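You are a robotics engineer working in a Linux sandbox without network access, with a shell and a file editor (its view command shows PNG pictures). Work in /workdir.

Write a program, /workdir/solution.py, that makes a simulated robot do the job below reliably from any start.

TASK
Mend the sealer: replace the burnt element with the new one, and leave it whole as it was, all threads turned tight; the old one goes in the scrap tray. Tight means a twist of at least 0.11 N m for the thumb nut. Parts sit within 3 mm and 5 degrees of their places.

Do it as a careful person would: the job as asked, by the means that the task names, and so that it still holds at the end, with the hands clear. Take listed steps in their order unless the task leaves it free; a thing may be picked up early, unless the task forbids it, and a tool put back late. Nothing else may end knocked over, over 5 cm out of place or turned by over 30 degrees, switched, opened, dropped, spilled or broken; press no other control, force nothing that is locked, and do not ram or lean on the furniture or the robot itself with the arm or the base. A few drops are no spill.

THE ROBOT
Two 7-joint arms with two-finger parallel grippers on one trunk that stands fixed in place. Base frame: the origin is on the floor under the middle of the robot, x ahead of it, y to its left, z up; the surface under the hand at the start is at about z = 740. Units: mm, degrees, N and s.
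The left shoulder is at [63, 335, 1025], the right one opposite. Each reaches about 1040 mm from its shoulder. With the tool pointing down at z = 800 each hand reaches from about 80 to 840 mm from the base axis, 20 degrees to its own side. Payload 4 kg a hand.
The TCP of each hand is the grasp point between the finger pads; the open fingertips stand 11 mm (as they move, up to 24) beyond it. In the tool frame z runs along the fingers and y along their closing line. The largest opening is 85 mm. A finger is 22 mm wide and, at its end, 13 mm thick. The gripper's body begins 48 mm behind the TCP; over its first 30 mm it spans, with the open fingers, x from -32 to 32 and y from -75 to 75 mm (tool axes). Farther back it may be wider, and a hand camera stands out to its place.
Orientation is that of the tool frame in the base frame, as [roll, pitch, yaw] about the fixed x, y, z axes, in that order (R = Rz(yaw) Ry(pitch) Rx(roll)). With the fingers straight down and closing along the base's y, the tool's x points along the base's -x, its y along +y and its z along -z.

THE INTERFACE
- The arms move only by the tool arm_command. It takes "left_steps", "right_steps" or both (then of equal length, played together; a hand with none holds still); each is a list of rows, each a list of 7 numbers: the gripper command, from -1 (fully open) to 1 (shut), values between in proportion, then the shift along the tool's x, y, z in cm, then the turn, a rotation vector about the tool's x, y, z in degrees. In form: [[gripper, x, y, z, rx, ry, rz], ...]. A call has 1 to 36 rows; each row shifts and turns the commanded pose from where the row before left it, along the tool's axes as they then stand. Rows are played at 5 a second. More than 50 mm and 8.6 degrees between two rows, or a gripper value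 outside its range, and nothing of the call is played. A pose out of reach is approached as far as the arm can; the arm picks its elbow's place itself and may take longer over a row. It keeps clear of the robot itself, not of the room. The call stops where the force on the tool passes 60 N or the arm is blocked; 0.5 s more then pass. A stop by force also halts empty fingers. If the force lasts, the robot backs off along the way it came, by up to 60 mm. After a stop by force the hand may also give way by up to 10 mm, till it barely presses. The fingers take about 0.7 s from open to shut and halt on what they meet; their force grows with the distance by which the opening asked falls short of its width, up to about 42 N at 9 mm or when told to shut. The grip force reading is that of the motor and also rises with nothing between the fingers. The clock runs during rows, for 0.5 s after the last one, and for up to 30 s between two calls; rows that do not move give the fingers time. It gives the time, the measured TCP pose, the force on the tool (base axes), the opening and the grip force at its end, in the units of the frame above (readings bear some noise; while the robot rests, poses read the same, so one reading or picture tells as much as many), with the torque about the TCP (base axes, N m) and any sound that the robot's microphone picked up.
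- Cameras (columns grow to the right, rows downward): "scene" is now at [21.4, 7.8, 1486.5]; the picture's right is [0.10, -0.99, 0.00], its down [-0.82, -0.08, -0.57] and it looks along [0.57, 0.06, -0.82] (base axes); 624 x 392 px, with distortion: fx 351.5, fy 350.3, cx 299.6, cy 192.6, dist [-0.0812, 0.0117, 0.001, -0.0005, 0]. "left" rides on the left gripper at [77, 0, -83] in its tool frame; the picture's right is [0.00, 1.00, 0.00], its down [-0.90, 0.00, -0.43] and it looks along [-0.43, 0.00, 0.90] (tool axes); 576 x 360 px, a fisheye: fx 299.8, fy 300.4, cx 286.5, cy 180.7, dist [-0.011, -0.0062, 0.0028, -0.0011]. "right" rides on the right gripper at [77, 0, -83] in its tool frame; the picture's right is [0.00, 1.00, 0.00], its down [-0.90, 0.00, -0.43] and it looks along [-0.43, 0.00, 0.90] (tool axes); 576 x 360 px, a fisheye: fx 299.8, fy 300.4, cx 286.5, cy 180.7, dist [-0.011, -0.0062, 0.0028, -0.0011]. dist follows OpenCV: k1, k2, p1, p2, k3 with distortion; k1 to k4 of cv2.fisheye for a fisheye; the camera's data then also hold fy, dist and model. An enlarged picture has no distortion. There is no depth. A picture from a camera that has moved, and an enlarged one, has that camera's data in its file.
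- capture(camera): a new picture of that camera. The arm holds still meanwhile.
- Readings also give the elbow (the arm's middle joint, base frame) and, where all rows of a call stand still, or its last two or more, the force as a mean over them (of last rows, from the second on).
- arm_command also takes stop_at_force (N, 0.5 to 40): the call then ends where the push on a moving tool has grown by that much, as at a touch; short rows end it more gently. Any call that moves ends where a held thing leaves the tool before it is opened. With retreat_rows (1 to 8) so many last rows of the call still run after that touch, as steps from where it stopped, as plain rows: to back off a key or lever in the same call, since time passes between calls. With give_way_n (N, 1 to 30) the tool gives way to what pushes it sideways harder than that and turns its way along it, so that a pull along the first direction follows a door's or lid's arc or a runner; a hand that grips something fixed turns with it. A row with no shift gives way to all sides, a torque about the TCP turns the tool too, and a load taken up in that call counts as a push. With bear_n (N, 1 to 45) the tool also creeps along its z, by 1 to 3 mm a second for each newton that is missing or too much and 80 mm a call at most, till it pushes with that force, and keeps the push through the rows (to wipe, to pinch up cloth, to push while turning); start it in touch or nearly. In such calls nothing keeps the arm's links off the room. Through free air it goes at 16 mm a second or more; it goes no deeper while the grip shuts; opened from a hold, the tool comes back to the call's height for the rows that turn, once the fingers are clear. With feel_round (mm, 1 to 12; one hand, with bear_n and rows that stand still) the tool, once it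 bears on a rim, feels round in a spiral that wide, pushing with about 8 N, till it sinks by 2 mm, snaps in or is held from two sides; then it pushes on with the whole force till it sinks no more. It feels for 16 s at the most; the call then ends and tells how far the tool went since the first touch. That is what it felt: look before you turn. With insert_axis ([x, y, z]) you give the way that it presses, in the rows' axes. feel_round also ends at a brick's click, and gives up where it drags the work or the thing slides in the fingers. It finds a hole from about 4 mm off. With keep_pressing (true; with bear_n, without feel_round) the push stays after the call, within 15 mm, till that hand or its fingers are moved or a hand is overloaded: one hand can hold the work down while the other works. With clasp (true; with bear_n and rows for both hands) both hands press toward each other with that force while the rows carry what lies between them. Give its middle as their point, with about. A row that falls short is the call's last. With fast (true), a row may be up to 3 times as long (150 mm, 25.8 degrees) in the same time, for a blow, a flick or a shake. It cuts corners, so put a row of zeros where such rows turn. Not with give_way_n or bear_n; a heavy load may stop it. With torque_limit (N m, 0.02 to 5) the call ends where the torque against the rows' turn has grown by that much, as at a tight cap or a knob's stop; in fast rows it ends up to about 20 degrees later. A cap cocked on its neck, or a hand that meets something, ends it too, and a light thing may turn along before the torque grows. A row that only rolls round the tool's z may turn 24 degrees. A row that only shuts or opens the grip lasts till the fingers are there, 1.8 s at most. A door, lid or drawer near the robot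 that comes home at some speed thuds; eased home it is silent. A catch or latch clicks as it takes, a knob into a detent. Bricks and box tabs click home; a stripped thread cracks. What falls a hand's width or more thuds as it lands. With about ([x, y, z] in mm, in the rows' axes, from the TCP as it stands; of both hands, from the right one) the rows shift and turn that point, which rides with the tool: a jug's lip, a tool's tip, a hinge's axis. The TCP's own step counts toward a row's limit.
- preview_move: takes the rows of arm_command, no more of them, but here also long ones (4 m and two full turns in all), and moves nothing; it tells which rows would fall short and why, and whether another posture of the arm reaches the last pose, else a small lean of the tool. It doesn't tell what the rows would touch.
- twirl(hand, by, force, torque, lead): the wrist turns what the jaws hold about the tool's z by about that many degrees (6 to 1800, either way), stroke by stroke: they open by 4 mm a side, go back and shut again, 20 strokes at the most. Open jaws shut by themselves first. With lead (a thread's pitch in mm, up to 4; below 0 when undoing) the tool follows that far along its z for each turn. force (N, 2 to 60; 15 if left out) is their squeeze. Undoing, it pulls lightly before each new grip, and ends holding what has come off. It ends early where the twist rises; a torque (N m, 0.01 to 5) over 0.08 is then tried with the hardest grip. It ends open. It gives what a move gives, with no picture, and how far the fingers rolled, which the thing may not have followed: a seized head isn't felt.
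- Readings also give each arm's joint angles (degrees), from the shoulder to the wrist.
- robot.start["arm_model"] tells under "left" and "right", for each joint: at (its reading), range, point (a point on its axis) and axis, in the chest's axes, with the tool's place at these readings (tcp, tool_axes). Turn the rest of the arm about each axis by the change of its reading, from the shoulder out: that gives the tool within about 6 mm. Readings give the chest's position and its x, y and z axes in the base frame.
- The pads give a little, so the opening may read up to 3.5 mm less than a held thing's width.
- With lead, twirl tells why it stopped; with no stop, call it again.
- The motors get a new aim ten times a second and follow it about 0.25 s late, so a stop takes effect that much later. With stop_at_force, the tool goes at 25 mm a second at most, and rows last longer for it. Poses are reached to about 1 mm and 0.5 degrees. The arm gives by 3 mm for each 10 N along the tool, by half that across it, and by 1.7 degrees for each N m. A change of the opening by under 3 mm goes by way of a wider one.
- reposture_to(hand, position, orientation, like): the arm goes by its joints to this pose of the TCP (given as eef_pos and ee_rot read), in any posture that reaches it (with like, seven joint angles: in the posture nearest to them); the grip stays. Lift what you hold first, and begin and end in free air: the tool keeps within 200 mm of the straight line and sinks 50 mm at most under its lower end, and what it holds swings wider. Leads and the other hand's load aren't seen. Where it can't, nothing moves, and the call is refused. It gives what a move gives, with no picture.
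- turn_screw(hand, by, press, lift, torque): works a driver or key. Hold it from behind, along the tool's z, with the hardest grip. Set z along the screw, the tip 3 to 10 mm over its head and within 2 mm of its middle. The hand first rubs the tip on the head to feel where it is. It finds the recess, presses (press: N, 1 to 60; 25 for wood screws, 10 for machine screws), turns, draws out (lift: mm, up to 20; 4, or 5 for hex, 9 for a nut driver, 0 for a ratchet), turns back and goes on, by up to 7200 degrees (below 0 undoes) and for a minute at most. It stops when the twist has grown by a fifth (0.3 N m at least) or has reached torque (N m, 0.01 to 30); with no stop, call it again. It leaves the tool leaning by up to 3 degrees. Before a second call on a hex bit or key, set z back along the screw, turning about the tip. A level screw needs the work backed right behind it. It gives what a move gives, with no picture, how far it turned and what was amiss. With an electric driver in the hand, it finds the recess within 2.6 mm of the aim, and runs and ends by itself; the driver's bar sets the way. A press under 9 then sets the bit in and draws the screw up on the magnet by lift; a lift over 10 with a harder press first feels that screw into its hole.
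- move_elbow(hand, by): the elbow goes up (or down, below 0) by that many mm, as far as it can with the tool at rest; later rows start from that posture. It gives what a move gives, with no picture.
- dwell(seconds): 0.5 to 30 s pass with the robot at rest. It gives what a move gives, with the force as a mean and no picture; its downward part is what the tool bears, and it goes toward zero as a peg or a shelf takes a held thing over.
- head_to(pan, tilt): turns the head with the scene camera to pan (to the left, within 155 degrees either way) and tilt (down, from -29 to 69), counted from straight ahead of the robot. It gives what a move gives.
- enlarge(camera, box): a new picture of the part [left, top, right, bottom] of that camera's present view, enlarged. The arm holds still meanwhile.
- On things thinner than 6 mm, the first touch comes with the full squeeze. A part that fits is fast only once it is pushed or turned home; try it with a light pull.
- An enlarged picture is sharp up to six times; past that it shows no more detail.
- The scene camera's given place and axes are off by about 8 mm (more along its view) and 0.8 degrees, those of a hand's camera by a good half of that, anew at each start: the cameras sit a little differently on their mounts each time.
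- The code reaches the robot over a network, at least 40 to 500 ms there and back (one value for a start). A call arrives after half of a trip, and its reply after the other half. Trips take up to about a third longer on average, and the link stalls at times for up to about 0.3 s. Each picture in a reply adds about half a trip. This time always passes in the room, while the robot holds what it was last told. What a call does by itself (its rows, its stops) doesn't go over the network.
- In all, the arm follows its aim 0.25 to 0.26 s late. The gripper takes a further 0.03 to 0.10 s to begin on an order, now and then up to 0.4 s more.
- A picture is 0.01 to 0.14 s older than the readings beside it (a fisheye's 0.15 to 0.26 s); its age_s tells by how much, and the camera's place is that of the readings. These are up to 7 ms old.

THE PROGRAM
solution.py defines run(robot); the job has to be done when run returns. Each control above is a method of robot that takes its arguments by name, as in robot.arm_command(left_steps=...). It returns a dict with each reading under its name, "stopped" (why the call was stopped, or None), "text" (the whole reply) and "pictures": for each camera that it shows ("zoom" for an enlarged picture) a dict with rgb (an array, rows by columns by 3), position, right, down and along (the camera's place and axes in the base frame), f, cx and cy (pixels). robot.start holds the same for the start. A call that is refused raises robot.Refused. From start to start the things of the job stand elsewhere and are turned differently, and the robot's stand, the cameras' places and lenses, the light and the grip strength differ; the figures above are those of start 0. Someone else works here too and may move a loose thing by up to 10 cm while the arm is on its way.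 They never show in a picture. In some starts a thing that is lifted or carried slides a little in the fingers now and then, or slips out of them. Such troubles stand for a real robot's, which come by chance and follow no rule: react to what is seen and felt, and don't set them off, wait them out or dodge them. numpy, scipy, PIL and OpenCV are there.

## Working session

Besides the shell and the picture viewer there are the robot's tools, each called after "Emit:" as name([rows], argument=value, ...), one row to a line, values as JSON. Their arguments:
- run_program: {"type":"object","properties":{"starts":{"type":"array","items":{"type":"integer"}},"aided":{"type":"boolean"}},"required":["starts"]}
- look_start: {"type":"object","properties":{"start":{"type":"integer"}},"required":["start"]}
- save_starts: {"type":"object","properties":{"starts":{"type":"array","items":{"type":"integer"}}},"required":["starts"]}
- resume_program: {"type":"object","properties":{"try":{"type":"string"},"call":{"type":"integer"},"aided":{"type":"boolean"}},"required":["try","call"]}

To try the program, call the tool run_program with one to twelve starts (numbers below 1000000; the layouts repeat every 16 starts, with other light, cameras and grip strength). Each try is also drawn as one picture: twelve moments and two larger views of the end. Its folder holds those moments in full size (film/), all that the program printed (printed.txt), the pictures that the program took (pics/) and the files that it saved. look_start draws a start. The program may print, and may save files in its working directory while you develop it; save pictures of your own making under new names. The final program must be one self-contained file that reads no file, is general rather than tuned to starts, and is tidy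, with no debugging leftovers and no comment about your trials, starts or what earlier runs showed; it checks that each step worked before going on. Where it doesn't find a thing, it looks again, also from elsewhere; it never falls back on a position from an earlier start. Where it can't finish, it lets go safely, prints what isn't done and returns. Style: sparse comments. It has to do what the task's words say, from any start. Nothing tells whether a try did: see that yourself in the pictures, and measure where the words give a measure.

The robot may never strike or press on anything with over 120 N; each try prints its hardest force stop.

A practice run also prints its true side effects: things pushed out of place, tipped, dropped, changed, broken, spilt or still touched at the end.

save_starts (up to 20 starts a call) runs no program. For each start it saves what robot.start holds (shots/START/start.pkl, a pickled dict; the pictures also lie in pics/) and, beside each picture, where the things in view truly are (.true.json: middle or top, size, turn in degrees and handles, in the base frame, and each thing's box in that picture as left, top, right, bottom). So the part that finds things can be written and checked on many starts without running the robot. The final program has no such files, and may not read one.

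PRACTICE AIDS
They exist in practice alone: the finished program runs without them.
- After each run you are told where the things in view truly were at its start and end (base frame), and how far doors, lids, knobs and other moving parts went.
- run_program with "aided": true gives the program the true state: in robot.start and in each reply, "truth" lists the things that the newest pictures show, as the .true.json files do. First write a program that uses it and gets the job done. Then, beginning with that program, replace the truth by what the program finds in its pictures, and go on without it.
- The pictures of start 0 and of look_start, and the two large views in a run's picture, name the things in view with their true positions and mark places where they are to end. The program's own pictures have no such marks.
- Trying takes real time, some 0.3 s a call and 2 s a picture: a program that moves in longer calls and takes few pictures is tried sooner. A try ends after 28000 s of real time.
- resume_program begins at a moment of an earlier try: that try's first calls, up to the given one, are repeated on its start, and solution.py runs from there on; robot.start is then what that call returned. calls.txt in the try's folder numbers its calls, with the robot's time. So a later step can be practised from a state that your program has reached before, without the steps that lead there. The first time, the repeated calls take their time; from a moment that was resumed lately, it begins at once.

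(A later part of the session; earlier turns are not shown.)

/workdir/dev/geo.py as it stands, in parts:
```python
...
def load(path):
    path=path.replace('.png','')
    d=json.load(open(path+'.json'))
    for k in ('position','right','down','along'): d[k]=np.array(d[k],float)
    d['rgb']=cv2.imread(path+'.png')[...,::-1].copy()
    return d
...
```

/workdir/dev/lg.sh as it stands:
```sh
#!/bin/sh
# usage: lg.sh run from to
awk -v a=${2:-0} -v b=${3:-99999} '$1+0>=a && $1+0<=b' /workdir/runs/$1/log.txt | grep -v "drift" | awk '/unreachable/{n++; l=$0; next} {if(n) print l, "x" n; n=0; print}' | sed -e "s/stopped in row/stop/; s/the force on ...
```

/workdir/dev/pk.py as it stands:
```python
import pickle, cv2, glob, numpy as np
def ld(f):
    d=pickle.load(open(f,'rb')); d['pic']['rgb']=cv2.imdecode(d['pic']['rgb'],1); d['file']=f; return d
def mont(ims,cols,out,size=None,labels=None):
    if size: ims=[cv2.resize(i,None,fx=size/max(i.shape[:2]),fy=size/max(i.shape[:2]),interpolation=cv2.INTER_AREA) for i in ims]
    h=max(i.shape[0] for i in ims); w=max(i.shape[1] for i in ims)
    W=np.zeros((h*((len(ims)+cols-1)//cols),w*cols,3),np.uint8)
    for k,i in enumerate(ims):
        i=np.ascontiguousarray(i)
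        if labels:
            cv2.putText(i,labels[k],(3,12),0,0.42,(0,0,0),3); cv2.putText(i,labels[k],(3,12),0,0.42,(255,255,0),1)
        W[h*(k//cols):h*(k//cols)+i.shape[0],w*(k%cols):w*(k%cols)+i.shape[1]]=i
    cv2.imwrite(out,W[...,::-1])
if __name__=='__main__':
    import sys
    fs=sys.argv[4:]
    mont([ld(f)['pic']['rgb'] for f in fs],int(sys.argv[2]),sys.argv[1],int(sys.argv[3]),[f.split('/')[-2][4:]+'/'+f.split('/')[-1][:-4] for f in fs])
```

```bash
cd /workdir && cat src/60_steps.py; cat dev/trace.py
```

```text
class Job(Workbench):
    HOVER = 38
    TIGHT = 0.11
    PITCH = 0.8

    # ---- taking hold

    def grasps(self, part, usual=False):
        """Tool poses that hold the part; `usual` keeps to those from which it can be fitted."""
        kind, T = part.kind, part.pose
        back = shift(z=kind.depth - TIP)
        if kind.small:
            lying = abs(T[2, 2]) < 0.7
            return [placed(down(yaw, lean), T[:3, 3]) @ back for lean in ((0,) if usual else (0, 15, -15))
                    for yaw in self.yaws(heading(T[:3, 2]) if lying else None)]
        level = shift(*T[:3, 3]) @ turn(z=heading(T[:3, 1])) @ turn(y=between(T[:3, 1], UP) - 90)
        across = T[:3, 0] if abs(T[2, 0]) < abs(T[2, 2]) else T[:3, 2]
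        level = swung(level, level[:3, 1], across * np.sign(across @ level[:3, 1]))
        ends = sorted((0, 180), key=lambda a: between((level @ down(a))[:3, 0], -self.sealer[:3, 1]))
        first = 0 if kind is COVER else 26
        return [level @ down(a) @ shift(x=x) @ back for x in ((first,) if usual else (first, -20, 50, -50)) for a in ends]

    def tipping_grasps(self, T):
        """Leaning grasps from which a quarter turn brings a nut's or clip's top end up."""
        yaws = [heading(-T[:3, 2])] if abs(T[2, 2]) < 0.7 else self.yaws()
        place = T[:3, 3] + 1.5 * T[:3, 2] * [1, 1, 0]
        place[2] = max(place[2], self.sealer[2, 3] + 8.3)
        return [placed(down(yaw, -35), place) @ shift(z=-TIP) for yaw in yaws]

    def pick(self, part, grasps, anyhow=True):
        """Shuts the fingers on the part by the first grasp that has room. False if none has."""
        for strict, spare in ((True, 16), (False, 16), (False, 7))[:3 if anyhow else 1]:
            opening = round(part.kind.width + spare)
            for grasp in grasps:
                hover = grasp @ shift(z=-self.HOVER)
                if all(self.clear(grasp @ shift(z=-d), opening + 6 * strict, part, strict) for d in (0, 12, 25)) \
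                        and self.travel(hover, opening, [grasp], strict):
                    self.seize(part, grasp)
                    return True
        return False

    def seize(self, part, grasp):
        hand, kind = self.hand, part.kind
        part.sure = part.fast = False
        view = hand.look(around(part.pose, kind, 8))
        others, freedom = self.obstacles(part), (2, 2, 0, 0, 0, 0 if kind.small else 1)
        seen, quality = max((match_edges([view], kind, T, freedom, grasp, others)
                             for T in (part.pose, slide([view], kind, part.pose, others, (4, 4, 0)))), key=lambda fit: fit[1])
        if quality < 0.3 or apart(seen, part.pose) > 5 or shape_score([view], kind, seen) < 0.25:
            raise Retry(f'the {part.name} is not where it was')
        grasp, part.pose = seen @ inv(part.pose) @ grasp, seen
        hand.settle(grasp @ shift(z=-22), tolerance=1)
        deepest = grasp @ shift(z=5.5 * (kind in (OLD, NEW)))
        if hand.move(deepest, step=4, stop_at_force=4):
            depth = (inv(grasp) @ hand.at)[2, 3]
            if depth < -1.5:
                raise Retry(f'the fingers met something near the {part.name}')
            deepest = grasp @ shift(z=depth - 0.6)
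        hand.settle(deepest, step=4, tolerance=0.6)
        hand.move(0, None)
        if hand.gap < 1.5:
            raise Retry(f'the fingers missed the {part.name}')
        hand.grip = inv(hand.at) @ part.pose
        hand.grip[1, 3] = 0

    def lift(self, part):
        hand = self.hand
        hand.load = part
        if hand.move(raised(hand.aim, 22), step=4, stop_at_force=25):
            hand.load = None
            raise Retry(f'the {part.name} is stuck')

    def check_grip(self):
        """Looks at the held part. A long one's grip is measured anew; a small one that slid has to be set down."""
        hand, kind = self.hand, self.hand.load.kind
        T = hand.at @ hand.grip
        points = around(T, kind, 5)
        view = hand.look(points[apply(inv(hand.at), points)[:, 0] > -25])
        if kind.small:
            across = hand.at @ turn(y=-37)
            fits = [match_edges([view], kind, shift(*across[:3, 0] * d) @ T, (2, 0, 0, 0, 0, 0), across, reaches=(1, 0.6, 0.4))
                    for d in np.arange(-6, 6.1, 1.5)]
            slide = lambda fit: norm(fit[0][:3, 3] - T[:3, 3])
            if slide(max(fits, key=lambda fit: fit[1] - 0.02 * slide(fit))) > 1.5 + 0.5 * self.attempt:
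                raise Retry(f'the {hand.load.name} slid in the fingers')
            return
        starts = [T, match_colours([view], kind, T, (0, 6, 3, 6, 0, 0))[0]]
        starts += [T @ shift(y=y) @ turn(x=a) for y in (-4, 0, 4) for a in (-5, 0, 5) if y or a]
        fits = [match_edges([view], kind, start, (3, 0.3, 3, 2, 3, 0.2), hand.at) for start in starts]
        T, quality = max(fits, key=lambda fit: fit[1])
        if quality < 0.3:
            raise Retry(f'the {hand.load.name} sits badly in the fingers')
        hand.grip = inv(hand.at) @ T

    # ---- letting go

    def let_go(self):
        hand = self.hand
        if hand.load:
            hand.load.pose, hand.load = hand.at @ hand.grip, None
        hand.move(hand.gap + 12, None, hand.aim @ shift(z=-30), step=10)

    def lower(self, goal):
        """Sets the held part down by touch."""
        hand = self.hand
        if not hand.move(raised(goal, 12), step=5, stop_at_force=3):
            hand.move(raised(goal, -7), step=2.5, stop_at_force=3)
        if hand.at[2, 3] > goal[2, 3] + 13:
            raise Retry(f'something is in the way under the {hand.load.name}')
        self.let_go()

    def home(self, part):
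        """Near where the part is best set down."""
        return self.sealer @ (shift(-50, -265) if part.kind is COVER else shift(-108, part.seat[1, 3]))

    def put_down(self, attitude=None):
        """Sets the held part on bare table, resting in the given attitude or the one nearest to its own."""
        hand, part = self.hand, self.hand.load
        kind, S = part.kind, self.sealer
        rest = placed(levelled(hand.at @ hand.grip if attitude is None else attitude, kind), (0, 0, 0))
        height = -apply(rest, kind.outline)[:, 2].min()
        spots = np.c_[grid((-330, 20), (-400, 400), step=10), np.full(36 * 81, height)]
        spots = apply(S, spots)
        spots = spots[norm(spots[:, :2] - hand.shoulder, axis=1) < 660]
        spots = spots[np.argsort(norm(spots - (self.home(part) @ shift(y=25 * self.attempt))[:3, 3], axis=1))]
        if kind.small:
            now = heading((rest @ inv(hand.grip))[:3, 1]) - 90
            turns = [yaw - now for yaw in self.yaws()[:4]]
        else:
            turns = sorted((heading(S[:3, a]) - heading(rest[:3, 1]) + b for a in (1, 0) for b in (0, 180)),
                           key=lambda a: abs((a + 180) % 360 - 180))
        tipping = kind.small and not upright(rest)
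        for need in (34, 24):
            budget = 12
            for spot in spots[self.room_at(spots) > need]:
                for T in (shift(*spot) @ turn(z=a) @ rest for a in turns):
                    goal = T @ inv(hand.grip)
                    if budget and (self.room_at(apply(T, kind.outline)) > need - 16).all() \
                            and distance(self.obstacles(strict=True)[1:], apply(T, kind.outline)).min() > need - 16 \
                            and self.clear(raised(goal, 7), round(kind.width + 20), part):
                        then = [g for g in self.tipping_grasps(T) if self.clear(g, 40, part)][:1] if tipping else []
                        if tipping and not then:
                            continue
                        if self.travel(raised(goal, 36), then=[goal] + then):
                            return self.lower(goal)
                        budget -= 1
        raise Retry(f'no room to set the {part.name} down')

    # ---- threads

    def stroke(self, nut):
        """The two ends of the widest turn that the hand can make on the nut's stud, loosening from first to last."""
        place, base = self.seat(nut)[:3, 3], heading(self.sealer[:3, 0])
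        for span in (90, 66, 42):
            for middle in (90, 102, 78, 270, 114, 66, 258, 282):
                poses = [placed(down(base + middle + a), place) @ shift(z=NUT.depth - TIP)
                         for a in np.linspace(-span / 2, span / 2, 5)]
                if all(self.clear(T, 28, nut) for T in poses):
                    return poses[0], poses[-1], span
        raise Retry('no room to turn the nut')

    def held_by_thread(self):
        return self.hand.force[2] < -2.5

    def unscrew(self, nut):
        hand = self.hand
        first, last, span = self.stroke(nut)
        rise = nut.pose[2, 3] - self.seat(nut)[2, 3]
        if not self.pick(nut, [raised(first, rise)]):
            raise Retry('no way to the nut')
        first, back = hand.aim, []
        for _ in range(3200 // span):
            last = raised(first @ turn(z=-span), self.PITCH * span / 360)
            hand.move(*back, last, raised(last, 3), None, None)
            if not self.held_by_thread():
                hand.move(raised(last, 6), None, None)
                if not self.held_by_thread():
                    return
            first = last @ turn(z=span)
            back = [last, None, 28, first, 0]
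        raise Retry('the nut does not come off')

    def start_thread(self, span):
        """Presses the held nut on its stud and turns it until a light pull shows that it has caught."""
        hand = self.hand
        for _ in range(3):
            hand.move(*[None] * 5, bear_n=8, feel_round=3)
            start, pressed = hand.at, raised(hand.aim, -1)
            hand.move(pressed, pressed @ turn(z=span), raised(start @ turn(z=span), 3), None, None)
            if self.held_by_thread():
                hand.move(start @ turn(z=span))
                return
            hand.move(raised(start, 3))
        raise Retry('the nut does not catch the thread')

    def wring(self, start, span):
        """Turns the nut slowly with the hardest grip; the greatest twist that it held for three steps on end."""
        hand, twists = self.hand, [0, 0]
        hand.move(0, None)
        for angle in range(6, span + 1, 6):
            hand.move(start @ turn(z=angle), None)
            twists.append(hand.twist)
            if np.mean(twists[-3:]) > 2.2 * self.TIGHT:
                break
        return np.convolve(twists, np.ones(3) / 3).max()

    def tighten(self, start, span):
        """Runs the nut down with a light grip, which slips before it can do harm, and then wrings it tight.

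        The fingers slip at a twist not far over the one asked for, so the margins of several strokes are summed.
        """
        hand, resists, margin = self.hand, False, 0
        for stroke in range(4000 // span):
            hand.move(None, 28, start)
            if resists or not stroke:
                hand.settle(start, step=4)
                start = hand.aim
            if resists:
                margin += max(0, self.wring(start, span) - 1.15 * self.TIGHT)
                if margin > 0.11:
                    return
                resists = margin > 0 or stroke * span > 2300
            else:
                hand.move(15.5)
                resists = hand.move(start @ turn(z=span), torque_limit=0.08) or stroke * span > 2300
        raise Retry('the nut does not come tight')

    # ---- steps: each looks at how things stand, does what is missing, and checks the result

    def parked(self, part):
        low = apply(part.pose, part.kind.outline)[:, 2].min() - self.sealer[2, 3]
        return upright(part.pose, 6) and low < 2.8

    def move_aside(self, part):
        """Takes the part to bare table; a fallen nut or clip is turned towards upright on the way."""
        self.use(part.pose, self.home(part))
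        self.survey()
        attitude = None
        if part.kind is NUT and self.on_post(part):
            self.unscrew(part)
        elif part.kind.small and part.pose[2, 2] < 0.7 and self.pick(part, self.tipping_grasps(part.pose), False):
            attitude = self.hand.at @ turn(y=90) @ self.hand.grip
        elif not self.pick(part, self.grasps(part)):
            raise Retry(f'no way to take hold of the {part.name}')
        self.lift(part)
        self.put_down(attitude)
        self.locate(part)

    def park(self, part):
        self.locate(part)
        for _ in range(4):
            if self.parked(part):
                return
            if not part.kind.small and part.pose[2, 2] < -0.5:
                raise GiveUp(f'the {part.name} lies upside down')
            self.move_aside(part)
        raise Retry(f'the {part.name} does not stand on the table')

    def fetch(self, part, yaws=None):
        """Carries the part to just above its seat. Returns the part's pose there."""
        if not upright(part.pose, 20):
            self.park(part)
        self.use(part.pose, self.seat(part))
        hand, seat = self.hand, self.seat(part)
        if not self.pick(part, self.grasps(part, usual=True)):
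            self.move_aside(part)
            raise Retry(f'the {part.name} had to be moved first')
        self.lift(part)
        if part.kind.small:
            hand.grip = shift(*hand.grip[:3, 3]) @ DOWN
            goals = [placed(turn(z=yaw), seat[:3, 3]) for yaw in (yaws or self.yaws)()]
        else:
            goals = sorted((seat, seat @ turn(z=180))[:1 + (part.kind is NEW)],
                           key=lambda T: between(T[:3, 1], part.pose[:3, 1]))
        for goal in goals:
            tool = goal @ inv(hand.grip)
            if self.clear(tool, round(part.kind.width + 12)) and self.travel(raised(tool, 21), then=[tool]):
                self.check_grip()
                return goal
        raise Retry(f'no way to bring the {part.name} to its place')

    def in_tray(self, part):
        x, y, z = np.abs(apply(inv(self.tray.pose) @ part.pose, part.kind.outline)).max(0)
        return x < 44 and y < 134 and z < 14

    def over_tray(self):
        """Carries the load to the tray, following it if it has been moved. Returns the tool's pose for letting go."""
        hand, tray = self.hand, self.tray
        for _ in range(3):
            rest = levelled(hand.at @ hand.grip, OLD)
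            skew = (heading(tray.pose[:3, 1]) - heading(rest[:3, 1]) + 90) % 180 - 90
            goals = [placed(turn(z=skew + a) @ rest, tray.pose[:3, 3] - 6 * UP) @ inv(hand.grip) for a in (0, 180)]
            goal = next((T for T in goals if self.travel(raised(T @ shift(x=40), 80), then=[T])), None)
            if goal is None:
                break
            view = hand.look()
            view.hidden |= view.silhouette(moved(hand.at @ hand.grip, OLD.solids))
            T, score = match_colours([view], TRAY, tray.pose, (40, 40, 0, 0, 0, 8))
            if score < 0.2 or (apart(T, tray.pose) < 12 and between(T[:3, 1], tray.pose[:3, 1]) < 8):
                return goal
            tray.pose = T
        raise Retry('no way to the scrap tray')

    def scrap(self, part):
        self.locate(part)
        self.find_tray()
        if self.in_tray(part):
            return
        self.use(part.pose, self.tray.pose)
        if not self.pick(part, self.grasps(part)):
            raise Retry(f'no way to take hold of the {part.name}')
        self.lift(part)
        goal = self.over_tray()
        self.hand.move(raised(goal, 55), step=15)
        self.lower(goal)
        self.find_tray()
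        self.locate(part)
        if not self.in_tray(part):
            raise Retry(f'the {part.name} is not in the tray')

    def lay_on(self, part):
        """Puts the element over its studs or the cover over its pins."""
        self.locate(part)
        if self.seated(part):
            return
        goal, hand = self.fetch(part), self.hand
        for x, y in ((0, 0), (0, 0), (1.3, 0), (-1.3, 0), (0, 1.3), (0, -1.3)):
            tool = goal @ shift(x, y) @ inv(hand.grip)
            hand.settle(raised(tool, 19))
            hand.move(raised(tool, -3), step=1.2, stop_at_force=4)
            if hand.at[2, 3] < tool[2, 3] + 3.5:
                self.let_go()
                self.locate(part)
                break
            hand.move(raised(tool, 21), None, step=4)
            self.check_grip()
        if hand.load or not self.seated(part):
            raise Retry(f'the {part.name} is not seated')

    def screw_on(self, nut):
        self.locate(nut)
        if self.on_post(nut):
            self.use(nut.pose)
            _, start, span = self.stroke(nut)
            if not self.pick(nut, [raised(start, nut.pose[2, 3] - self.seat(nut)[2, 3])]):
                raise Retry('no way to the nut')
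            self.hand.load = nut
        else:
            goal = self.fetch(nut, lambda: [self.hand.split(self.stroke(nut)[1])[3]])
            _, start, span = self.stroke(nut)
            tool = goal @ inv(self.hand.grip)
            self.hand.settle(raised(tool, 15))
            self.hand.move(raised(tool, -2), step=1.2, stop_at_force=3)
        self.start_thread(span)
        self.hand.load, nut.pose = None, self.seat(nut)
        self.tighten(raised(start, 0.8), span)
        self.let_go()
        self.locate(nut)
        if not self.seated(nut):
            raise Retry('the nut is not down on the element')

    def press_on(self, clip):
        self.locate(clip)
        if self.on_post(clip):
            self.use(clip.pose)
            if not self.pick(clip, self.grasps(clip, usual=True)):
                raise Retry('no way to the clip')
            self.hand.load = clip
            tool = raised(self.hand.aim, self.seat(clip)[2, 3] - clip.pose[2, 3])
        else:
            tool = self.fetch(clip) @ inv(self.hand.grip)
            self.hand.settle(raised(tool, 18))
        hand = self.hand
        hand.move(raised(tool, -6), step=1.2, stop_at_force=12)
        if 'snap' not in hand.text:
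            hand.move(*[None] * 5, bear_n=18, feel_round=2)
        if hand.at[2, 3] > tool[2, 3] + 4:
            raise Retry('the clip does not go on its pin')
        self.let_go()
        self.locate(clip)
        if not self.seated(clip):
            raise Retry('the clip is not home')

    def check_whole(self):
        self.use(self.sealer)
        for yaw in self.yaws():
            if self.travel(vantage(apply(self.sealer, (-12, 0, 70)), yaw, (-5, 0, 125)), 85):
                view = self.hand.look(apply(self.sealer, grid((-60, 30), (-130, 130), (60, 90), step=90)))
                if match_edges([view], SEALER, self.sealer, (1, 1, 1, 0, 0, 0.3))[1] > 0.35:
                    return
        raise Retry('the sealer does not look whole')

    # ---- the whole

    def recover(self):
        """Gets the hand empty and clear after a step went wrong."""
        hand = self.hand
        for _ in range(3):
            try:
                if hand.load:
                    hand.move(raised(hand.at, 22), step=4, stop_at_force=20)
                    self.put_down()
                elif hand.gap > 1.5 and hand.opening < hand.gap - 1.5:
                    self.let_go()
                else:
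                    hand.move(raised(hand.at, 20), step=8)
                return
            except Retry:
                self.attempt += 1
        if hand.load:
            hand.move(raised(hand.aim, -150), step=5, stop_at_force=3)
            self.let_go()

    def persist(self, step, *parts):
        for attempt in range(8):
            self.attempt = attempt
            try:
                return step(*parts)
            except Retry as trouble:
                reason = str(trouble)
                self.recover()
        raise GiveUp(reason)

    def prepare(self):
        self.persist(self.find_sealer)
        self.persist(self.calibrate)
        self.persist(self.change_hands)
        self.persist(self.calibrate)
        self.persist(self.locate, self.new)

    def withdraw(self):
        try:
            if self.sealer is not None:
                self.overlook()
            self.retire(self.hand)
        except Retry as trouble:
            print('The hand could not be drawn back:', trouble)

    def mend(self):
        each = lambda text, step, pair: [(text, step, part) for part in pair]
        steps = [('find the sealer and the new element', self.prepare),
                 *each('take off a clip', self.park, self.clips[::-1]),
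                 ('take off the cover', self.park, self.cover),
                 *each('take off a nut', self.park, self.nuts),
                 ('put the burnt element in the tray', self.scrap, self.old),
                 ('lay in the new element', self.lay_on, self.new),
                 *each('tighten a nut', self.screw_on, self.nuts[::-1]),
                 ('put on the cover', self.lay_on, self.cover),
                 *each('press on a clip', self.press_on, self.clips),
                 ('check the sealer', self.check_whole)]
        for k, (_, *step) in enumerate(steps):
            try:
                self.persist(*step)
            except GiveUp as trouble:
                print(f'Stopped: {trouble}. Not done: {"; ".join(text for text, *_ in steps[k:])}.')
                break
        else:
            print('The sealer is mended.')
        self.withdraw()


def run(robot):
    Job(robot).mend()


# ---- development tracing (not part of the final program)
import pickle, time, traceback
_log = open('log.txt', 'w'); _state = dict(n=0, t=0, depth=0, truth=None)
np.set_printoptions(precision=1, suppress=True, linewidth=200)
def _say(*a): print('%6.1f' % _state['t'], ' ' * _state['depth'], *a, file=_log, flush=True)
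def _fmt(a):
    J = _state.get('job')
    if isinstance(a, Part): return a.name.split()[-1] + ('' if a.seat is None or not a.kind.small else '%+d' % a.seat[1, 3])
    if isinstance(a, np.ndarray) and a.shape == (4, 4):
        T = inv(J.sealer) @ a if J and J.sealer is not None else a
        return '<%.1f %.1f %.1f y%.1f z%.1f@%.0f>' % (*T[:3, 3], heading(T[:3, 1]) - 90, between(T[:3, 2], UP), heading(T[:3, 2]))
    if isinstance(a, tuple): return '(' + ' '.join(_fmt(x) for x in a) + ')'
    if isinstance(a, (float, np.floating)): return '%.2f' % a
    return str(a) if isinstance(a, (int, bool, str, type(None), np.bool_)) else '.'
def _wrap(owner, name, enter=True):
    f = getattr(owner, name) if owner else globals()[name]
    def g(*a, **k):
        args = ' '.join(_fmt(x) for x in a[1 if owner else 0:])
        if enter: _say(name, args, _state['job'].hand.side[0].upper())
        _state['depth'] += 1
        try: r = f(*a, **k)
        except (Retry, GiveUp) as e:
            if not getattr(e, 'said', 0): e.said = 1; _say('!!', name, e); print('%.0f' % _state['t'], name, e)
            raise
        finally: _state['depth'] -= 1
        if name == 'wring': _say(_state['tz'][-16:])
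        if (r is not None and name != 'survey') or not enter: _say(name, '' if enter else args, '->', _fmt(r))
        return r
    if owner: setattr(owner, name, g)
    else: globals()[name] = g
for _n in 'find_sealer calibrate change_hands survey inspect seize lift check_grip let_go lower put_down unscrew start_thread wring tighten move_aside park fetch over_tray scrap lay_on screw_on press_on check_whole recover withdraw'.split(): _wrap(Job, _n)
_wrap(Job, 'stroke', False)
_me = match_edges
def match_edges(views, kind, T, freedom, *a, **k):
    r = _me(views, kind, T, freedom, *a, **k)
    if _state.get('fits') is not None: _state['fits'].append(r)
    else: _say('fit', _fmt(r), k.get('mount_freedom') and np.r_[views[0].mount[:3, 3], Rot.from_matrix(views[0].mount[:3, :3]).as_rotvec(degrees=True)] if 'mount_freedom' in k else '')
    return r
def _collect(f, name):
    def g(*a, **k):
        _state['fits'] = []
        if name == 'recognise': pickle.dump(dict(views=[v.n for v in a[0]], kind=[n for n in 'NUT CLIP OLD NEW COVER'.split() if globals()[n] is a[1]][0], guess=a[2], others=a[3], S=_state['job'].sealer, truth=_state['truth']), open('r%03d.pkl' % a[0][0].n, 'wb'))
        else: h = a[0].hand; before = h.grip; pickle.dump(dict(grip=h.grip, kind=[n for n in 'NUT CLIP OLD NEW COVER'.split() if globals()[n] is h.load.kind][0]), open('g%03d.pkl' % (_state['n'] + 1), 'wb'))
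        try: return f(*a, **k)
        finally:
            F, _state['fits'] = _state['fits'], None
            if name == 'recognise':
                b = max(F[:-1], key=lambda x: x[1]); o = [x[1] for x in F[:-1] if between(x[0][:3, 2], b[0][:3, 2]) > 60]
                _say('v%d best' % a[0][0].n, _fmt(b), 'flat %.2f other %.2f' % (F[-1][1], max(o, default=0)), _truth(b[0]))
            elif F:
                b = max(F, key=lambda x: x[1]); d = inv(h.at) @ b[0] @ inv(before)
                _say('v%d grip' % _state['n'], (inv(h.at) @ b[0])[:3, 3] - before[:3, 3], Rot.from_matrix(d[:3, :3]).as_rotvec(degrees=True), 'q %.2f' % b[1], _truth(b[0]))
    return g
recognise = _collect(recognise, 'recognise'); Job.check_grip = _collect(Job.check_grip, 'grip')
def _truth(T):
    c = [t for t in _state['truth'] or [] if 'centre' in t]
    if not c: return ''
    t = min(c, key=lambda t: norm(t['centre'] - T[:3, 3])); return 'true %s %s tilt %s' % (t['name'].split()[-1], t['centre'] - T[:3, 3], t['tilt'])
_vi = View.__init__
def _view(self, picture, tool, gap, mount, tint=None):
    _vi(self, picture, tool, gap, mount, tint); _state['n'] += 1; self.n = _state['n']
    pickle.dump(dict(pic=dict(picture, rgb=cv2.imencode('.png', picture['rgb'])[1]), tool=tool, gap=gap, mount=mount, tint=self.tint, truth=_state['truth']), open('v%03d.pkl' % self.n, 'wb'))
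View.__init__ = _view
_rd = Hand.read
def _read(self, reply):
    _state['t'] = reply['t']
    r = _rd(self, reply)
    _state.setdefault('tz', []).append(int(round(self.twist * 100)))
    extra = [l[:90] for l in self.text.split('\n') if l.startswith(('heard', 'stopped', 'right hand', 'left hand'))]
    if extra: _say('~', _fmt(self.at), self.force, 'tz %.2f gap %.1f' % (self.twist, self.gap), extra)
    return r
Hand.read = _read
_re = Hand.reaches
def _reaches(self, way):
    r = _re(self, way)
    if not r: _say('unreachable', _fmt(way[-1]))
    return r
Hand.reaches = _reaches
class _Spy:
    def __init__(self, robot): self._r = robot
    def __getattr__(self, name):
        f = getattr(self._r, name)
        if name not in ('capture', 'enlarge'): return f
        def g(**k):
            r = f(**k); _state['truth'] = r.get('truth')
            return r
        return g
def run(robot):
    _state['job'] = job = Job(_Spy(robot))
    try: MAIN(job)
    except Exception as e: _say(traceback.format_exc()); print('CRASH', repr(e))
MAIN = Job.mend
```

```bash
cd /workdir && python -c "
import pickle,numpy as np,json,glob
np.set_printoptions(precision=1,suppress=True)
s=pickle.load(open('shots/0/start.pkl','rb'))
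print([k for k in s])
for side in ('left','right'):
    m=s['arm_model'][side]
    print(side, m)
for i in range(16):
    s=pickle.load(open(f'shots/{i}/start.pkl','rb'))
    t=json.load(open(glob.glob(f'shots/{i}/pics/*scene*.true.json')[0]))
    t=t if isinstance(t,list) else t.get('things',t)
    e=[x for x in t if 'burnt' in x['name'] or 'old' in x['name']]
    print(i, s['right_eef_pos'], s['chest position'], [(x.get('centre'),x.get('turn')) for x in e])
"; ls runs | tail -30; tail -5 runs/013_start0/calls.txt | cut -c1-300
```

```text
['stopped', 'text', 't', 'left_eef_pos', 'left_ee_rot', 'left_force', 'left_wrist_torque', 'left_finger_gap', 'left_grip_force', 'left_joint angles', 'left_elbow', 'right_eef_pos', 'right_ee_rot', 'right_force', 'right_wrist_torque', 'right_finger_gap', 'right_grip_force', 'right_joint angles', 'right_elbow', 'chest position', 'chest axes', 'head pan, tilt', 'pictures', 'arm_model']
left {'at': [32.13, 6.72, -2.82, 73.34, 0.33, 99.96, 145.14], 'range': [[-175.0, 175.0], [-126.0, 126.0], [-175.0, 175.0], [2.0, 145.0], [-175.0, 175.0], [-117.0, 117.0], [-175.0, 175.0]], 'point': [[60.0, 330.0, -128.4], [62.9, 334.6, 0.0], [87.1, 326.9, 208.9], [104.3, 308.5, 417.9], [269.1, 185.9, 454.0], [354.6, 126.1, 472.3], [354.5, 126.0, 304.8]], 'axis': [[0.0, 0.0, -1.0], [0.5318, 0.8469, 0.0], [0.0991, -0.0622, 0.9931], [0.5726, 0.8198, -0.0058], [0.8081, -0.5631, 0.1729], [0.5718, 0.8204, 0.0], [0.0, 0.0, -1.0]], 'slides': [False, False, False, False, False, False, False], 'tcp': [354.4, 126.0, 162.8], 'tool_axes': [[-1.0, 0.0001, 0.0], [0.0001, 1.0, 0.0], [0.0, 0.0, -1.0]]}
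right {'at': [35.98, 8.1, -0.29, 78.95, 0.04, 92.94, 143.71], 'range': [[-175.0, 175.0], [-126.0, 126.0], [-175.0, 175.0], [2.0, 145.0], [-175.0, 175.0], [-117.0, 117.0], [-175.0, 175.0]], 'point': [[60.0, -330.0, -128.4], [63.2, -334.4, 0.0], [90.9, -322.1, 208.3], [111.1, -299.5, 416.6], [275.2, -171.3, 427.3], [360.3, -108.5, 432.7], [360.2, -108.4, 265.3]], 'axis': [[0.0, 0.0, 1.0], [-0.5876, 0.8092, 0.0], [-0.114, -0.0828, -0.99], [-0.5916, 0.8062, 0.0007], [-0.8052, -0.5908, -0.0514], [-0.5916, 0.8062, 0.0], [-0.0001, -0.0001, 1.0]], 'slides': [False, False, False, False, False, False, False], 'tcp': [360.3, -108.4, 123.2], 'tool_axes': [[-1.0, 0.0003, -0.0001], [0.0003, 1.0, 0.0001], [0.0001, 0.0001, -1.0]]}
0 [360.3, -108.4, 1147.8] [0.0, -0.0, 1024.5] [([584.0, -10.0, 808.0], None)]
1 [418.9, -189.8, 1121.0] [-0.1, 0.0, 1024.7] [([484.0, -60.0, 808.0], None)]
2 [332.1, -176.3, 1182.4] [0.1, -0.1, 1024.8] [([484.0, -60.0, 808.0], None)]
3 [353.3, -129.7, 1180.3] [-0.0, -0.1, 1024.9] [([634.0, 40.0, 808.0], None)]
4 [300.7, -226.6, 1237.9] [0.2, 0.2, 1024.6] [([634.0, -110.0, 808.0], None)]
5 [432.4, -156.5, 1120.9] [-0.0, 0.0, 1024.9] [([634.0, 40.0, 808.0], None)]
6 [447.6, -105.6, 1120.9] [-0.2, -0.0, 1024.8] [([534.0, 40.0, 808.0], None)]
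7 [347.3, -143.9, 1208.5] [0.1, 0.2, 1024.7] [([634.0, -60.0, 808.0], None)]
8 [385.1, -251.3, 1152.9] [0.1, 0.0, 1024.9] [([534.0, -60.0, 808.0], None)]
9 [422.5, -181.4, 1159.0] [-0.1, -0.1, 1024.6] [([484.0, -60.0, 808.0], None)]
10 [421.3, -183.9, 1150.9] [-0.1, -0.1, 1025.0] [([534.0, -10.0, 808.0], None)]
11 [416.5, -195.2, 1147.2] [-0.1, -0.1, 1024.7] [([584.0, -60.0, 808.0], None)]
12 [423.7, -178.2, 1153.6] [-0.0, 0.0, 1024.8] [([634.0, -10.0, 808.0], None)]
13 [349.6, -139.0, 1202.7] [-0.1, -0.1, 1024.8] [([634.0, -60.0, 808.0], None)]
14 [455.7, -61.1, 1121.0] [-0.0, -0.0, 1024.8] [([584.0, 90.0, 808.0], None)]
15 [348.1, -142.4, 1162.9] [0.0, -0.0, 1024.9] [([634.0, 40.0, 808.0], None)]
007_start2
007_start7
008_start0
008_start1
008_start12
008_start14
008_start3
008_start4
008_start6
008_start9
009_start15
009_start2
010_start5
010_start8
011_start0
011_start13
011_start5
011_start7
012_start0
012_start5
013_start0
013_start1
013_start10
013_start2
013_start3
013_start4
013_start6
013_start7
013_start8
013_start9
375 519.8 s preview_move
376 520.2 s preview_move
377 520.5 s preview_move
378 521.0 s preview_move
379 521.5 s preview_move
```

```bash
cd /workdir && cat tmp/lib.py; ls dev tmp | head -80; dev/lg.sh 013_start0 | grep -n "slipped\|!!" | head -20
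```

```text
import sys,glob,pickle,time,os; sys.path.insert(0,'/workdir/dev')
for f in sorted(glob.glob('/workdir/src/[123]*.py')): exec(open(f).read())
from pk import ld,mont
np.set_printoptions(precision=2,suppress=True,linewidth=200)
def V(run,n):
    d=ld('/workdir/runs/%s/v%03d.pkl'%(run,n)); v=View(d['pic'],d['tool'],d['gap'],d['mount'],d['tint']); v.truth=d['truth']; v.rgb=d['pic']['rgb']; return v
def RC(run,n):
    r=pickle.load(open('/workdir/runs/%s/r%03d.pkl'%(run,n),'rb')); r['views']=[V(run,k) for k in r['views']]; r['name']=r['kind']; r['kind']=globals()[r['kind']]; return r
def fmt(T,S=np.eye(4)):
    T=inv(S)@T; return '<%.1f %.1f %.1f y%.1f z%.1f@%.0f>' % (*T[:3, 3], heading(T[:3, 1]) - 90, between(T[:3, 2], UP), heading(T[:3, 2]))
PAL=np.array([(90,160,90),(0,120,200),(230,0,0),(255,130,0),(240,180,150),(255,255,0),(0,0,0),(110,50,20),(255,255,255)],np.uint8)
def cls(v): return (PAL[v.classes]*(1-.6*v.hidden[...,None])+60*v.hidden[...,None]).astype(np.uint8)
def draw(v,kind,T,k=1.,im=None):
    im=cv2.resize(v.rgb if im is None else im,None,fx=k,fy=k,interpolation=cv2.INTER_CUBIC)
    if kind.edges is None: P=apply(T,kind.probes[0][0])
    else: E=moved_edges(T,kind.edges); P=E[v.visible(E,moved(T,kind.solids)),:3]
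    for u in (v.pixels(P)+.5)*k-.5: cv2.circle(im,tuple((u*16).round().astype(int)),14,(255,0,255),-1,cv2.LINE_AA,4)
    return im
dev:
base.py
base2.py
build.sh
ed.py
geo.py
lg.sh
mont.py
pk.py
trace.py

tmp:
a.png
b.png
e1.py
e2.py
lib.py
mounts.pkl
o1
o2
t1.py
t2.py
t3.py
v0.py
v1.py
v2.py
v3.py
v4.py
v5.py
v6.py
v7.py
v8.py
47: 185.4 !! put_down the cover clip slipped out
106: 428.0 !! park the cover clip does not stand on the table
113: 434.8 !! survey no way to a view of the table
119: 445.1 !! survey no way to a view of the table
125: 455.5 !! survey no way to a view of the table
131: 465.6 !! survey no way to a view of the table
137: 475.5 !! survey no way to a view of the table
143: 485.2 !! survey no way to a view of the table
149: 494.6 !! survey no way to a view of the table
155: 504.1 !! survey no way to a view of the table
```

```bash
cd /workdir && dev/lg.sh 013_start0 170 436
```

```text
 170.9 seize clip-50 <-25.0 -50.1 88.7 y0.0 z180.0@0> R
 170.9 fit (<-24.6 -50.4 70.0 y0.1 z0.0@0> 0.67) 
 170.9 fit (<-24.6 -50.4 70.0 y0.1 z0.0@0> 0.65) 
 180.2 lift clip-50 R
 182.1 ~ <-23.1 -49.8 111.5 y0.0 z179.7@-45> [0.1 0.4 0.7] tz 0.01 gap 15.6 ['heard: pop']
 182.1 put_down None R
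 185.4 ~ <-107.6 -49.3 62.6 y0.0 z179.4@-90> [ 0.3 0.1 -0.5] tz -0.01 gap 0.0 ['stop 10 : the held thing left the tool; the commanded pose is now th']
 185.4 !! put_down the cover clip slipped out
 185.4 recover R
 186.7 park clip-50 R
 186.7 survey R
 190.8 inspect clip-50 <-129.0 -46.5 8.0 y14.7 z0.0@0> R
 205.3 v24 best (<-127.9 -46.8 8.0 y-75.1 z85.9@-75> 0.54) flat 0.50 other 0.44 true clip [0.4 0.6 0.4] tilt 89
 205.3 inspect -> <-128.0 -46.5 7.9 y-76.0 z90.0@-76>
 205.3 move_aside clip-50 R
 205.3 survey R
 223.2 seize clip-50 <-128.0 -46.5 26.6 y14.0 z180.0@0> R
 223.2 fit (<-126.8 -46.1 7.9 y-76.0 z90.0@-76> 0.47) 
 223.2 fit (<-126.8 -46.1 7.9 y-76.0 z90.0@-76> 0.46) 
 235.5 lift clip-50 R
 237.6 put_down None R
 245.9 lower <-130.1 90.1 27.0 y-90.0 z179.7@0> R
 249.8 ~ <-129.6 91.0 26.9 y-89.7 z179.6@0> [-0.6 0.8 0.4] tz -0.01 gap 18.6 ['stop 8 : force
 249.8 let_go R
 252.2 inspect clip-50 <-129.4 90.9 7.8 y-179.6 z90.1@-180> R
 258.9 v28 best (<-128.9 92.0 7.7 y0.7 z89.1@1> 0.75) flat 0.72 other 0.48 true clip [-0.6 -0.1 0.6] tilt 89
 258.9 inspect -> <-129.0 92.0 7.7 y0.6 z90.0@1>
 258.9 move_aside clip-50 R
 258.9 survey R
 272.8 seize clip-50 <-129.0 92.0 26.4 y-29.4 z180.0@0> R
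 272.8 fit (<-128.9 91.5 7.7 y0.6 z90.0@1> 0.74) 
 272.8 fit (<-128.9 91.5 7.7 y0.6 z90.0@1> 0.74) 
 284.2 lift clip-50 R
 286.1 put_down None R
 298.3 lower <-180.0 30.4 27.5 y90.0 z179.9@180> R
 302.2 ~ <-179.4 30.7 27.4 y-269.9 z179.8@-153> [-0.3 0.3 -0.1] tz -0.03 gap 15.5 ['stop 7 : force
 302.2 let_go R
 304.4 inspect clip-50 <-179.5 30.3 7.9 y-239.8 z90.0@120> R
 311.1 v32 best (<-180.4 25.3 8.2 y88.1 z88.6@88> 0.83) flat 0.74 other 0.48 true clip [-0.1 -0.5 0.2] tilt 89
 311.1 inspect -> <-180.4 25.2 8.3 y88.1 z90.0@88>
 311.1 move_aside clip-50 R
 311.1 survey R
 334.9 seize clip-50 <-180.4 25.2 27.0 y88.1 z180.0@0> R
 334.9 fit (<-179.7 25.8 8.3 y88.1 z90.0@88> 0.66) 
 334.9 fit (<-179.7 25.8 8.3 y88.1 z90.0@88> 0.66) 
 349.5 lift clip-50 R
 351.5 put_down None R
 359.4 lower <-110.5 100.1 26.5 y-180.0 z179.8@-90> R
 363.3 ~ <-110.4 100.9 26.3 y-180.2 z179.8@-154> [-0.7 -0.5 0.3] tz -0.03 gap 15.6 ['stop 7 : force
 363.3 let_go R
 365.6 inspect clip-50 <-110.0 100.8 7.8 y-180.0 z89.8@180> R
 375.5 v36 best (<-108.7 101.0 8.8 y-180.2 z88.7@180> 0.75) flat 0.72 other 0.48 true clip [ 0.1 -0.1 -0.4] tilt 89
 375.5 inspect -> <-108.7 101.0 8.8 y-180.2 z90.0@180>
 375.5 move_aside clip-50 R
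 375.5 survey R
 389.8 seize clip-50 <-123.9 101.0 28.5 y-0.2 z145.0@-0> R
 389.8 fit (<-108.7 100.9 8.8 y-180.2 z90.0@180> 0.66) 
 389.8 fit (<-109.0 100.9 8.9 y-180.2 z90.0@180> 0.64) 
 404.5 lift clip-50 R
 406.4 put_down <-143.7 100.3 12.0 y-180.2 z0.2@90> R
 414.1 lower <-150.0 30.9 24.9 y-90.0 z125.2@90> R
 418.1 ~ <-149.0 31.7 24.9 y-90.1 z125.5@90> [-0.3 -0.2 0.5] tz -0.01 gap 15.3 ['stop 7 : force
 418.1 let_go R
 420.2 inspect clip-50 <-149.0 50.8 8.9 y89.8 z0.3@72> R
 428.0 v40 best (<-149.4 51.5 9.3 y0.0 z0.5@164> 0.66) flat 0.67 other 0.29 true clip [-0.1 -0.7 0. ] tilt 0
 428.0 inspect -> <-149.4 51.6 9.3 y89.4 z0.0@-25>
 428.0 !! park the cover clip does not stand on the table
 428.0 recover R
 434.8 park clip-50 R
 434.8 park cover R
 434.8 move_aside cover R
 434.8 survey R
 434.8 unreachable <-205.0 -10.0 240.0 y-30.0 z180.0@0> x18
 434.8 !! survey no way to a view of the table
 434.8 recover R
```

```bash
cd /workdir && dev/lg.sh 013_start1 | grep -n -A14 "start_thread" | head -70
```

```text
139: 826.8 start_thread 66 R
140: 891.9 !! start_thread the nut does not catch the thread
141- 891.9 recover R
142- 893.6 put_down R
143- 898.7 lower <-140.4 150.0 26.6 y-180.0 z180.0@27> R
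144- 902.5 ~ <-142.2 148.6 25.0 y-179.3 z179.9@-134> [0.2 0. 0.5] tz -0.02 gap 17.4 ['stop 6 : force
145- 902.5 let_go R
146- 904.5 screw_on nut+104 R
147- 904.5 inspect nut+104 <-141.8 148.5 6.0 y-179.3 z0.1@46> R
148- 911.4 v49 best (<-141.6 148.5 8.1 y-0.3 z1.2@-64> 0.64) flat 0.63 other 0.35 true nut [-0.1 -0.1 -0.2] tilt 0
149- 911.4 inspect -> <-141.6 148.4 8.0 y-0.4 z0.0@82>
150- 911.4 fetch nut+104 . R
151- 921.6 seize nut+104 <-141.6 148.4 26.7 y0.0 z180.0@0> R
152- 921.6 fit (<-141.2 148.7 8.0 y-0.4 z0.0@82> 0.53) 
153- 921.6 fit (<-141.2 148.7 8.0 y-0.4 z0.0@82> 0.53) 
154- 931.0 lift nut+104 R
--
161: 951.7 start_thread 66 R
162- 986.1 ~ <-0.6 103.4 99.7 y-224.2 z179.3@12> [ 0.3 -0.1 7.5] tz 0.02 gap 17.5 ['stop 5 : it sank and bears again, or is held from two sides; the com']
163- 989.6 tighten <-0.0 104.0 97.0 y-225.0 z180.0@0> 66 R
164-1172.6 ~ <0.0 103.4 97.1 y-251.9 z179.6@94> [ 0.7 0.1 -0.3] tz -0.09 gap 17.8 ['stop 3 : the torque grew by the amount asked; the commanded pose is ']
165-1180.6 wring <-0.0 104.0 97.0 y-225.0 z180.0@0> 66 R
166-1195.1 [4, 0, 0, -3, -1, 1, 10, 12, 22, 12, 8, 2, 7, 20, 29, 37]
167-1195.1 wring -> 0.29
168-1195.1 let_go R
169-1197.8 inspect nut+104 <-0.0 104.0 77.5 y0.0 z0.0@0> R
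170-1208.1 v53 best (<0.1 103.2 77.7 y0.0 z1.1@59> 0.63) flat 0.64 other 0.33 true nut [0. 0.5 1.1] tilt 0
171-1208.1 inspect -> <0.2 103.2 77.7 y0.0 z0.0@-88>
172-1208.1 screw_on nut-104 R
173-1208.1 fetch nut-104 . R
174-1216.9 seize nut-104 <-110.8 -100.2 26.3 y0.0 z180.0@0> R
175-1216.9 fit (<-109.3 -100.1 7.6 y-225.0 z0.0@-167> 0.64) 
--
184:1248.7 start_thread 90 R
185-1257.4 ~ <-1.1 -104.8 100.0 y-224.6 z179.2@38> [-1.5 -0.5 7.4] tz 0.01 gap 17.5 ['stop 5 : it sank and bears again, or is held from two sides; the com']
186-1261.2 tighten <-0.0 -104.0 97.0 y-225.0 z180.0@0> 90 R
187-1404.4 ~ <-0.8 -104.5 98.4 y-254.9 z179.8@79> [-0.4 0.4 0.1] tz 0.06 gap 17.7 ['stop 3 : the torque grew by the amount asked; the commanded pose is ']
188-1412.3 wring <-0.0 -104.0 97.0 y-225.0 z180.0@0> 90 R
189-1425.6 [-2, 4, 3, 0, 1, 3, 11, 10, 13, 10, 6, -1, 12, 25, 24, 38]
190-1425.6 wring -> 0.29
191-1425.6 let_go R
192-1428.0 inspect nut-104 <-0.0 -104.0 77.5 y0.0 z0.0@0> R
193-1432.9 v57 best (<-0.8 -103.8 77.9 y0.0 z1.3@85> 0.61) flat 0.59 other 0.34 true nut [-0.1 -0.6 1. ] tilt 0
194-1432.9 inspect -> <-0.8 -103.7 78.0 y-0.2 z0.0@130>
195-1432.9 lay_on cover R
196-1432.9 fetch cover R
197-1441.0 seize cover <-50.2 -261.0 28.6 y-269.8 z180.0@-180> R
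198-1441.0 fit (<-49.6 -260.9 6.9 y0.2 z0.0@162> 0.73) 
```

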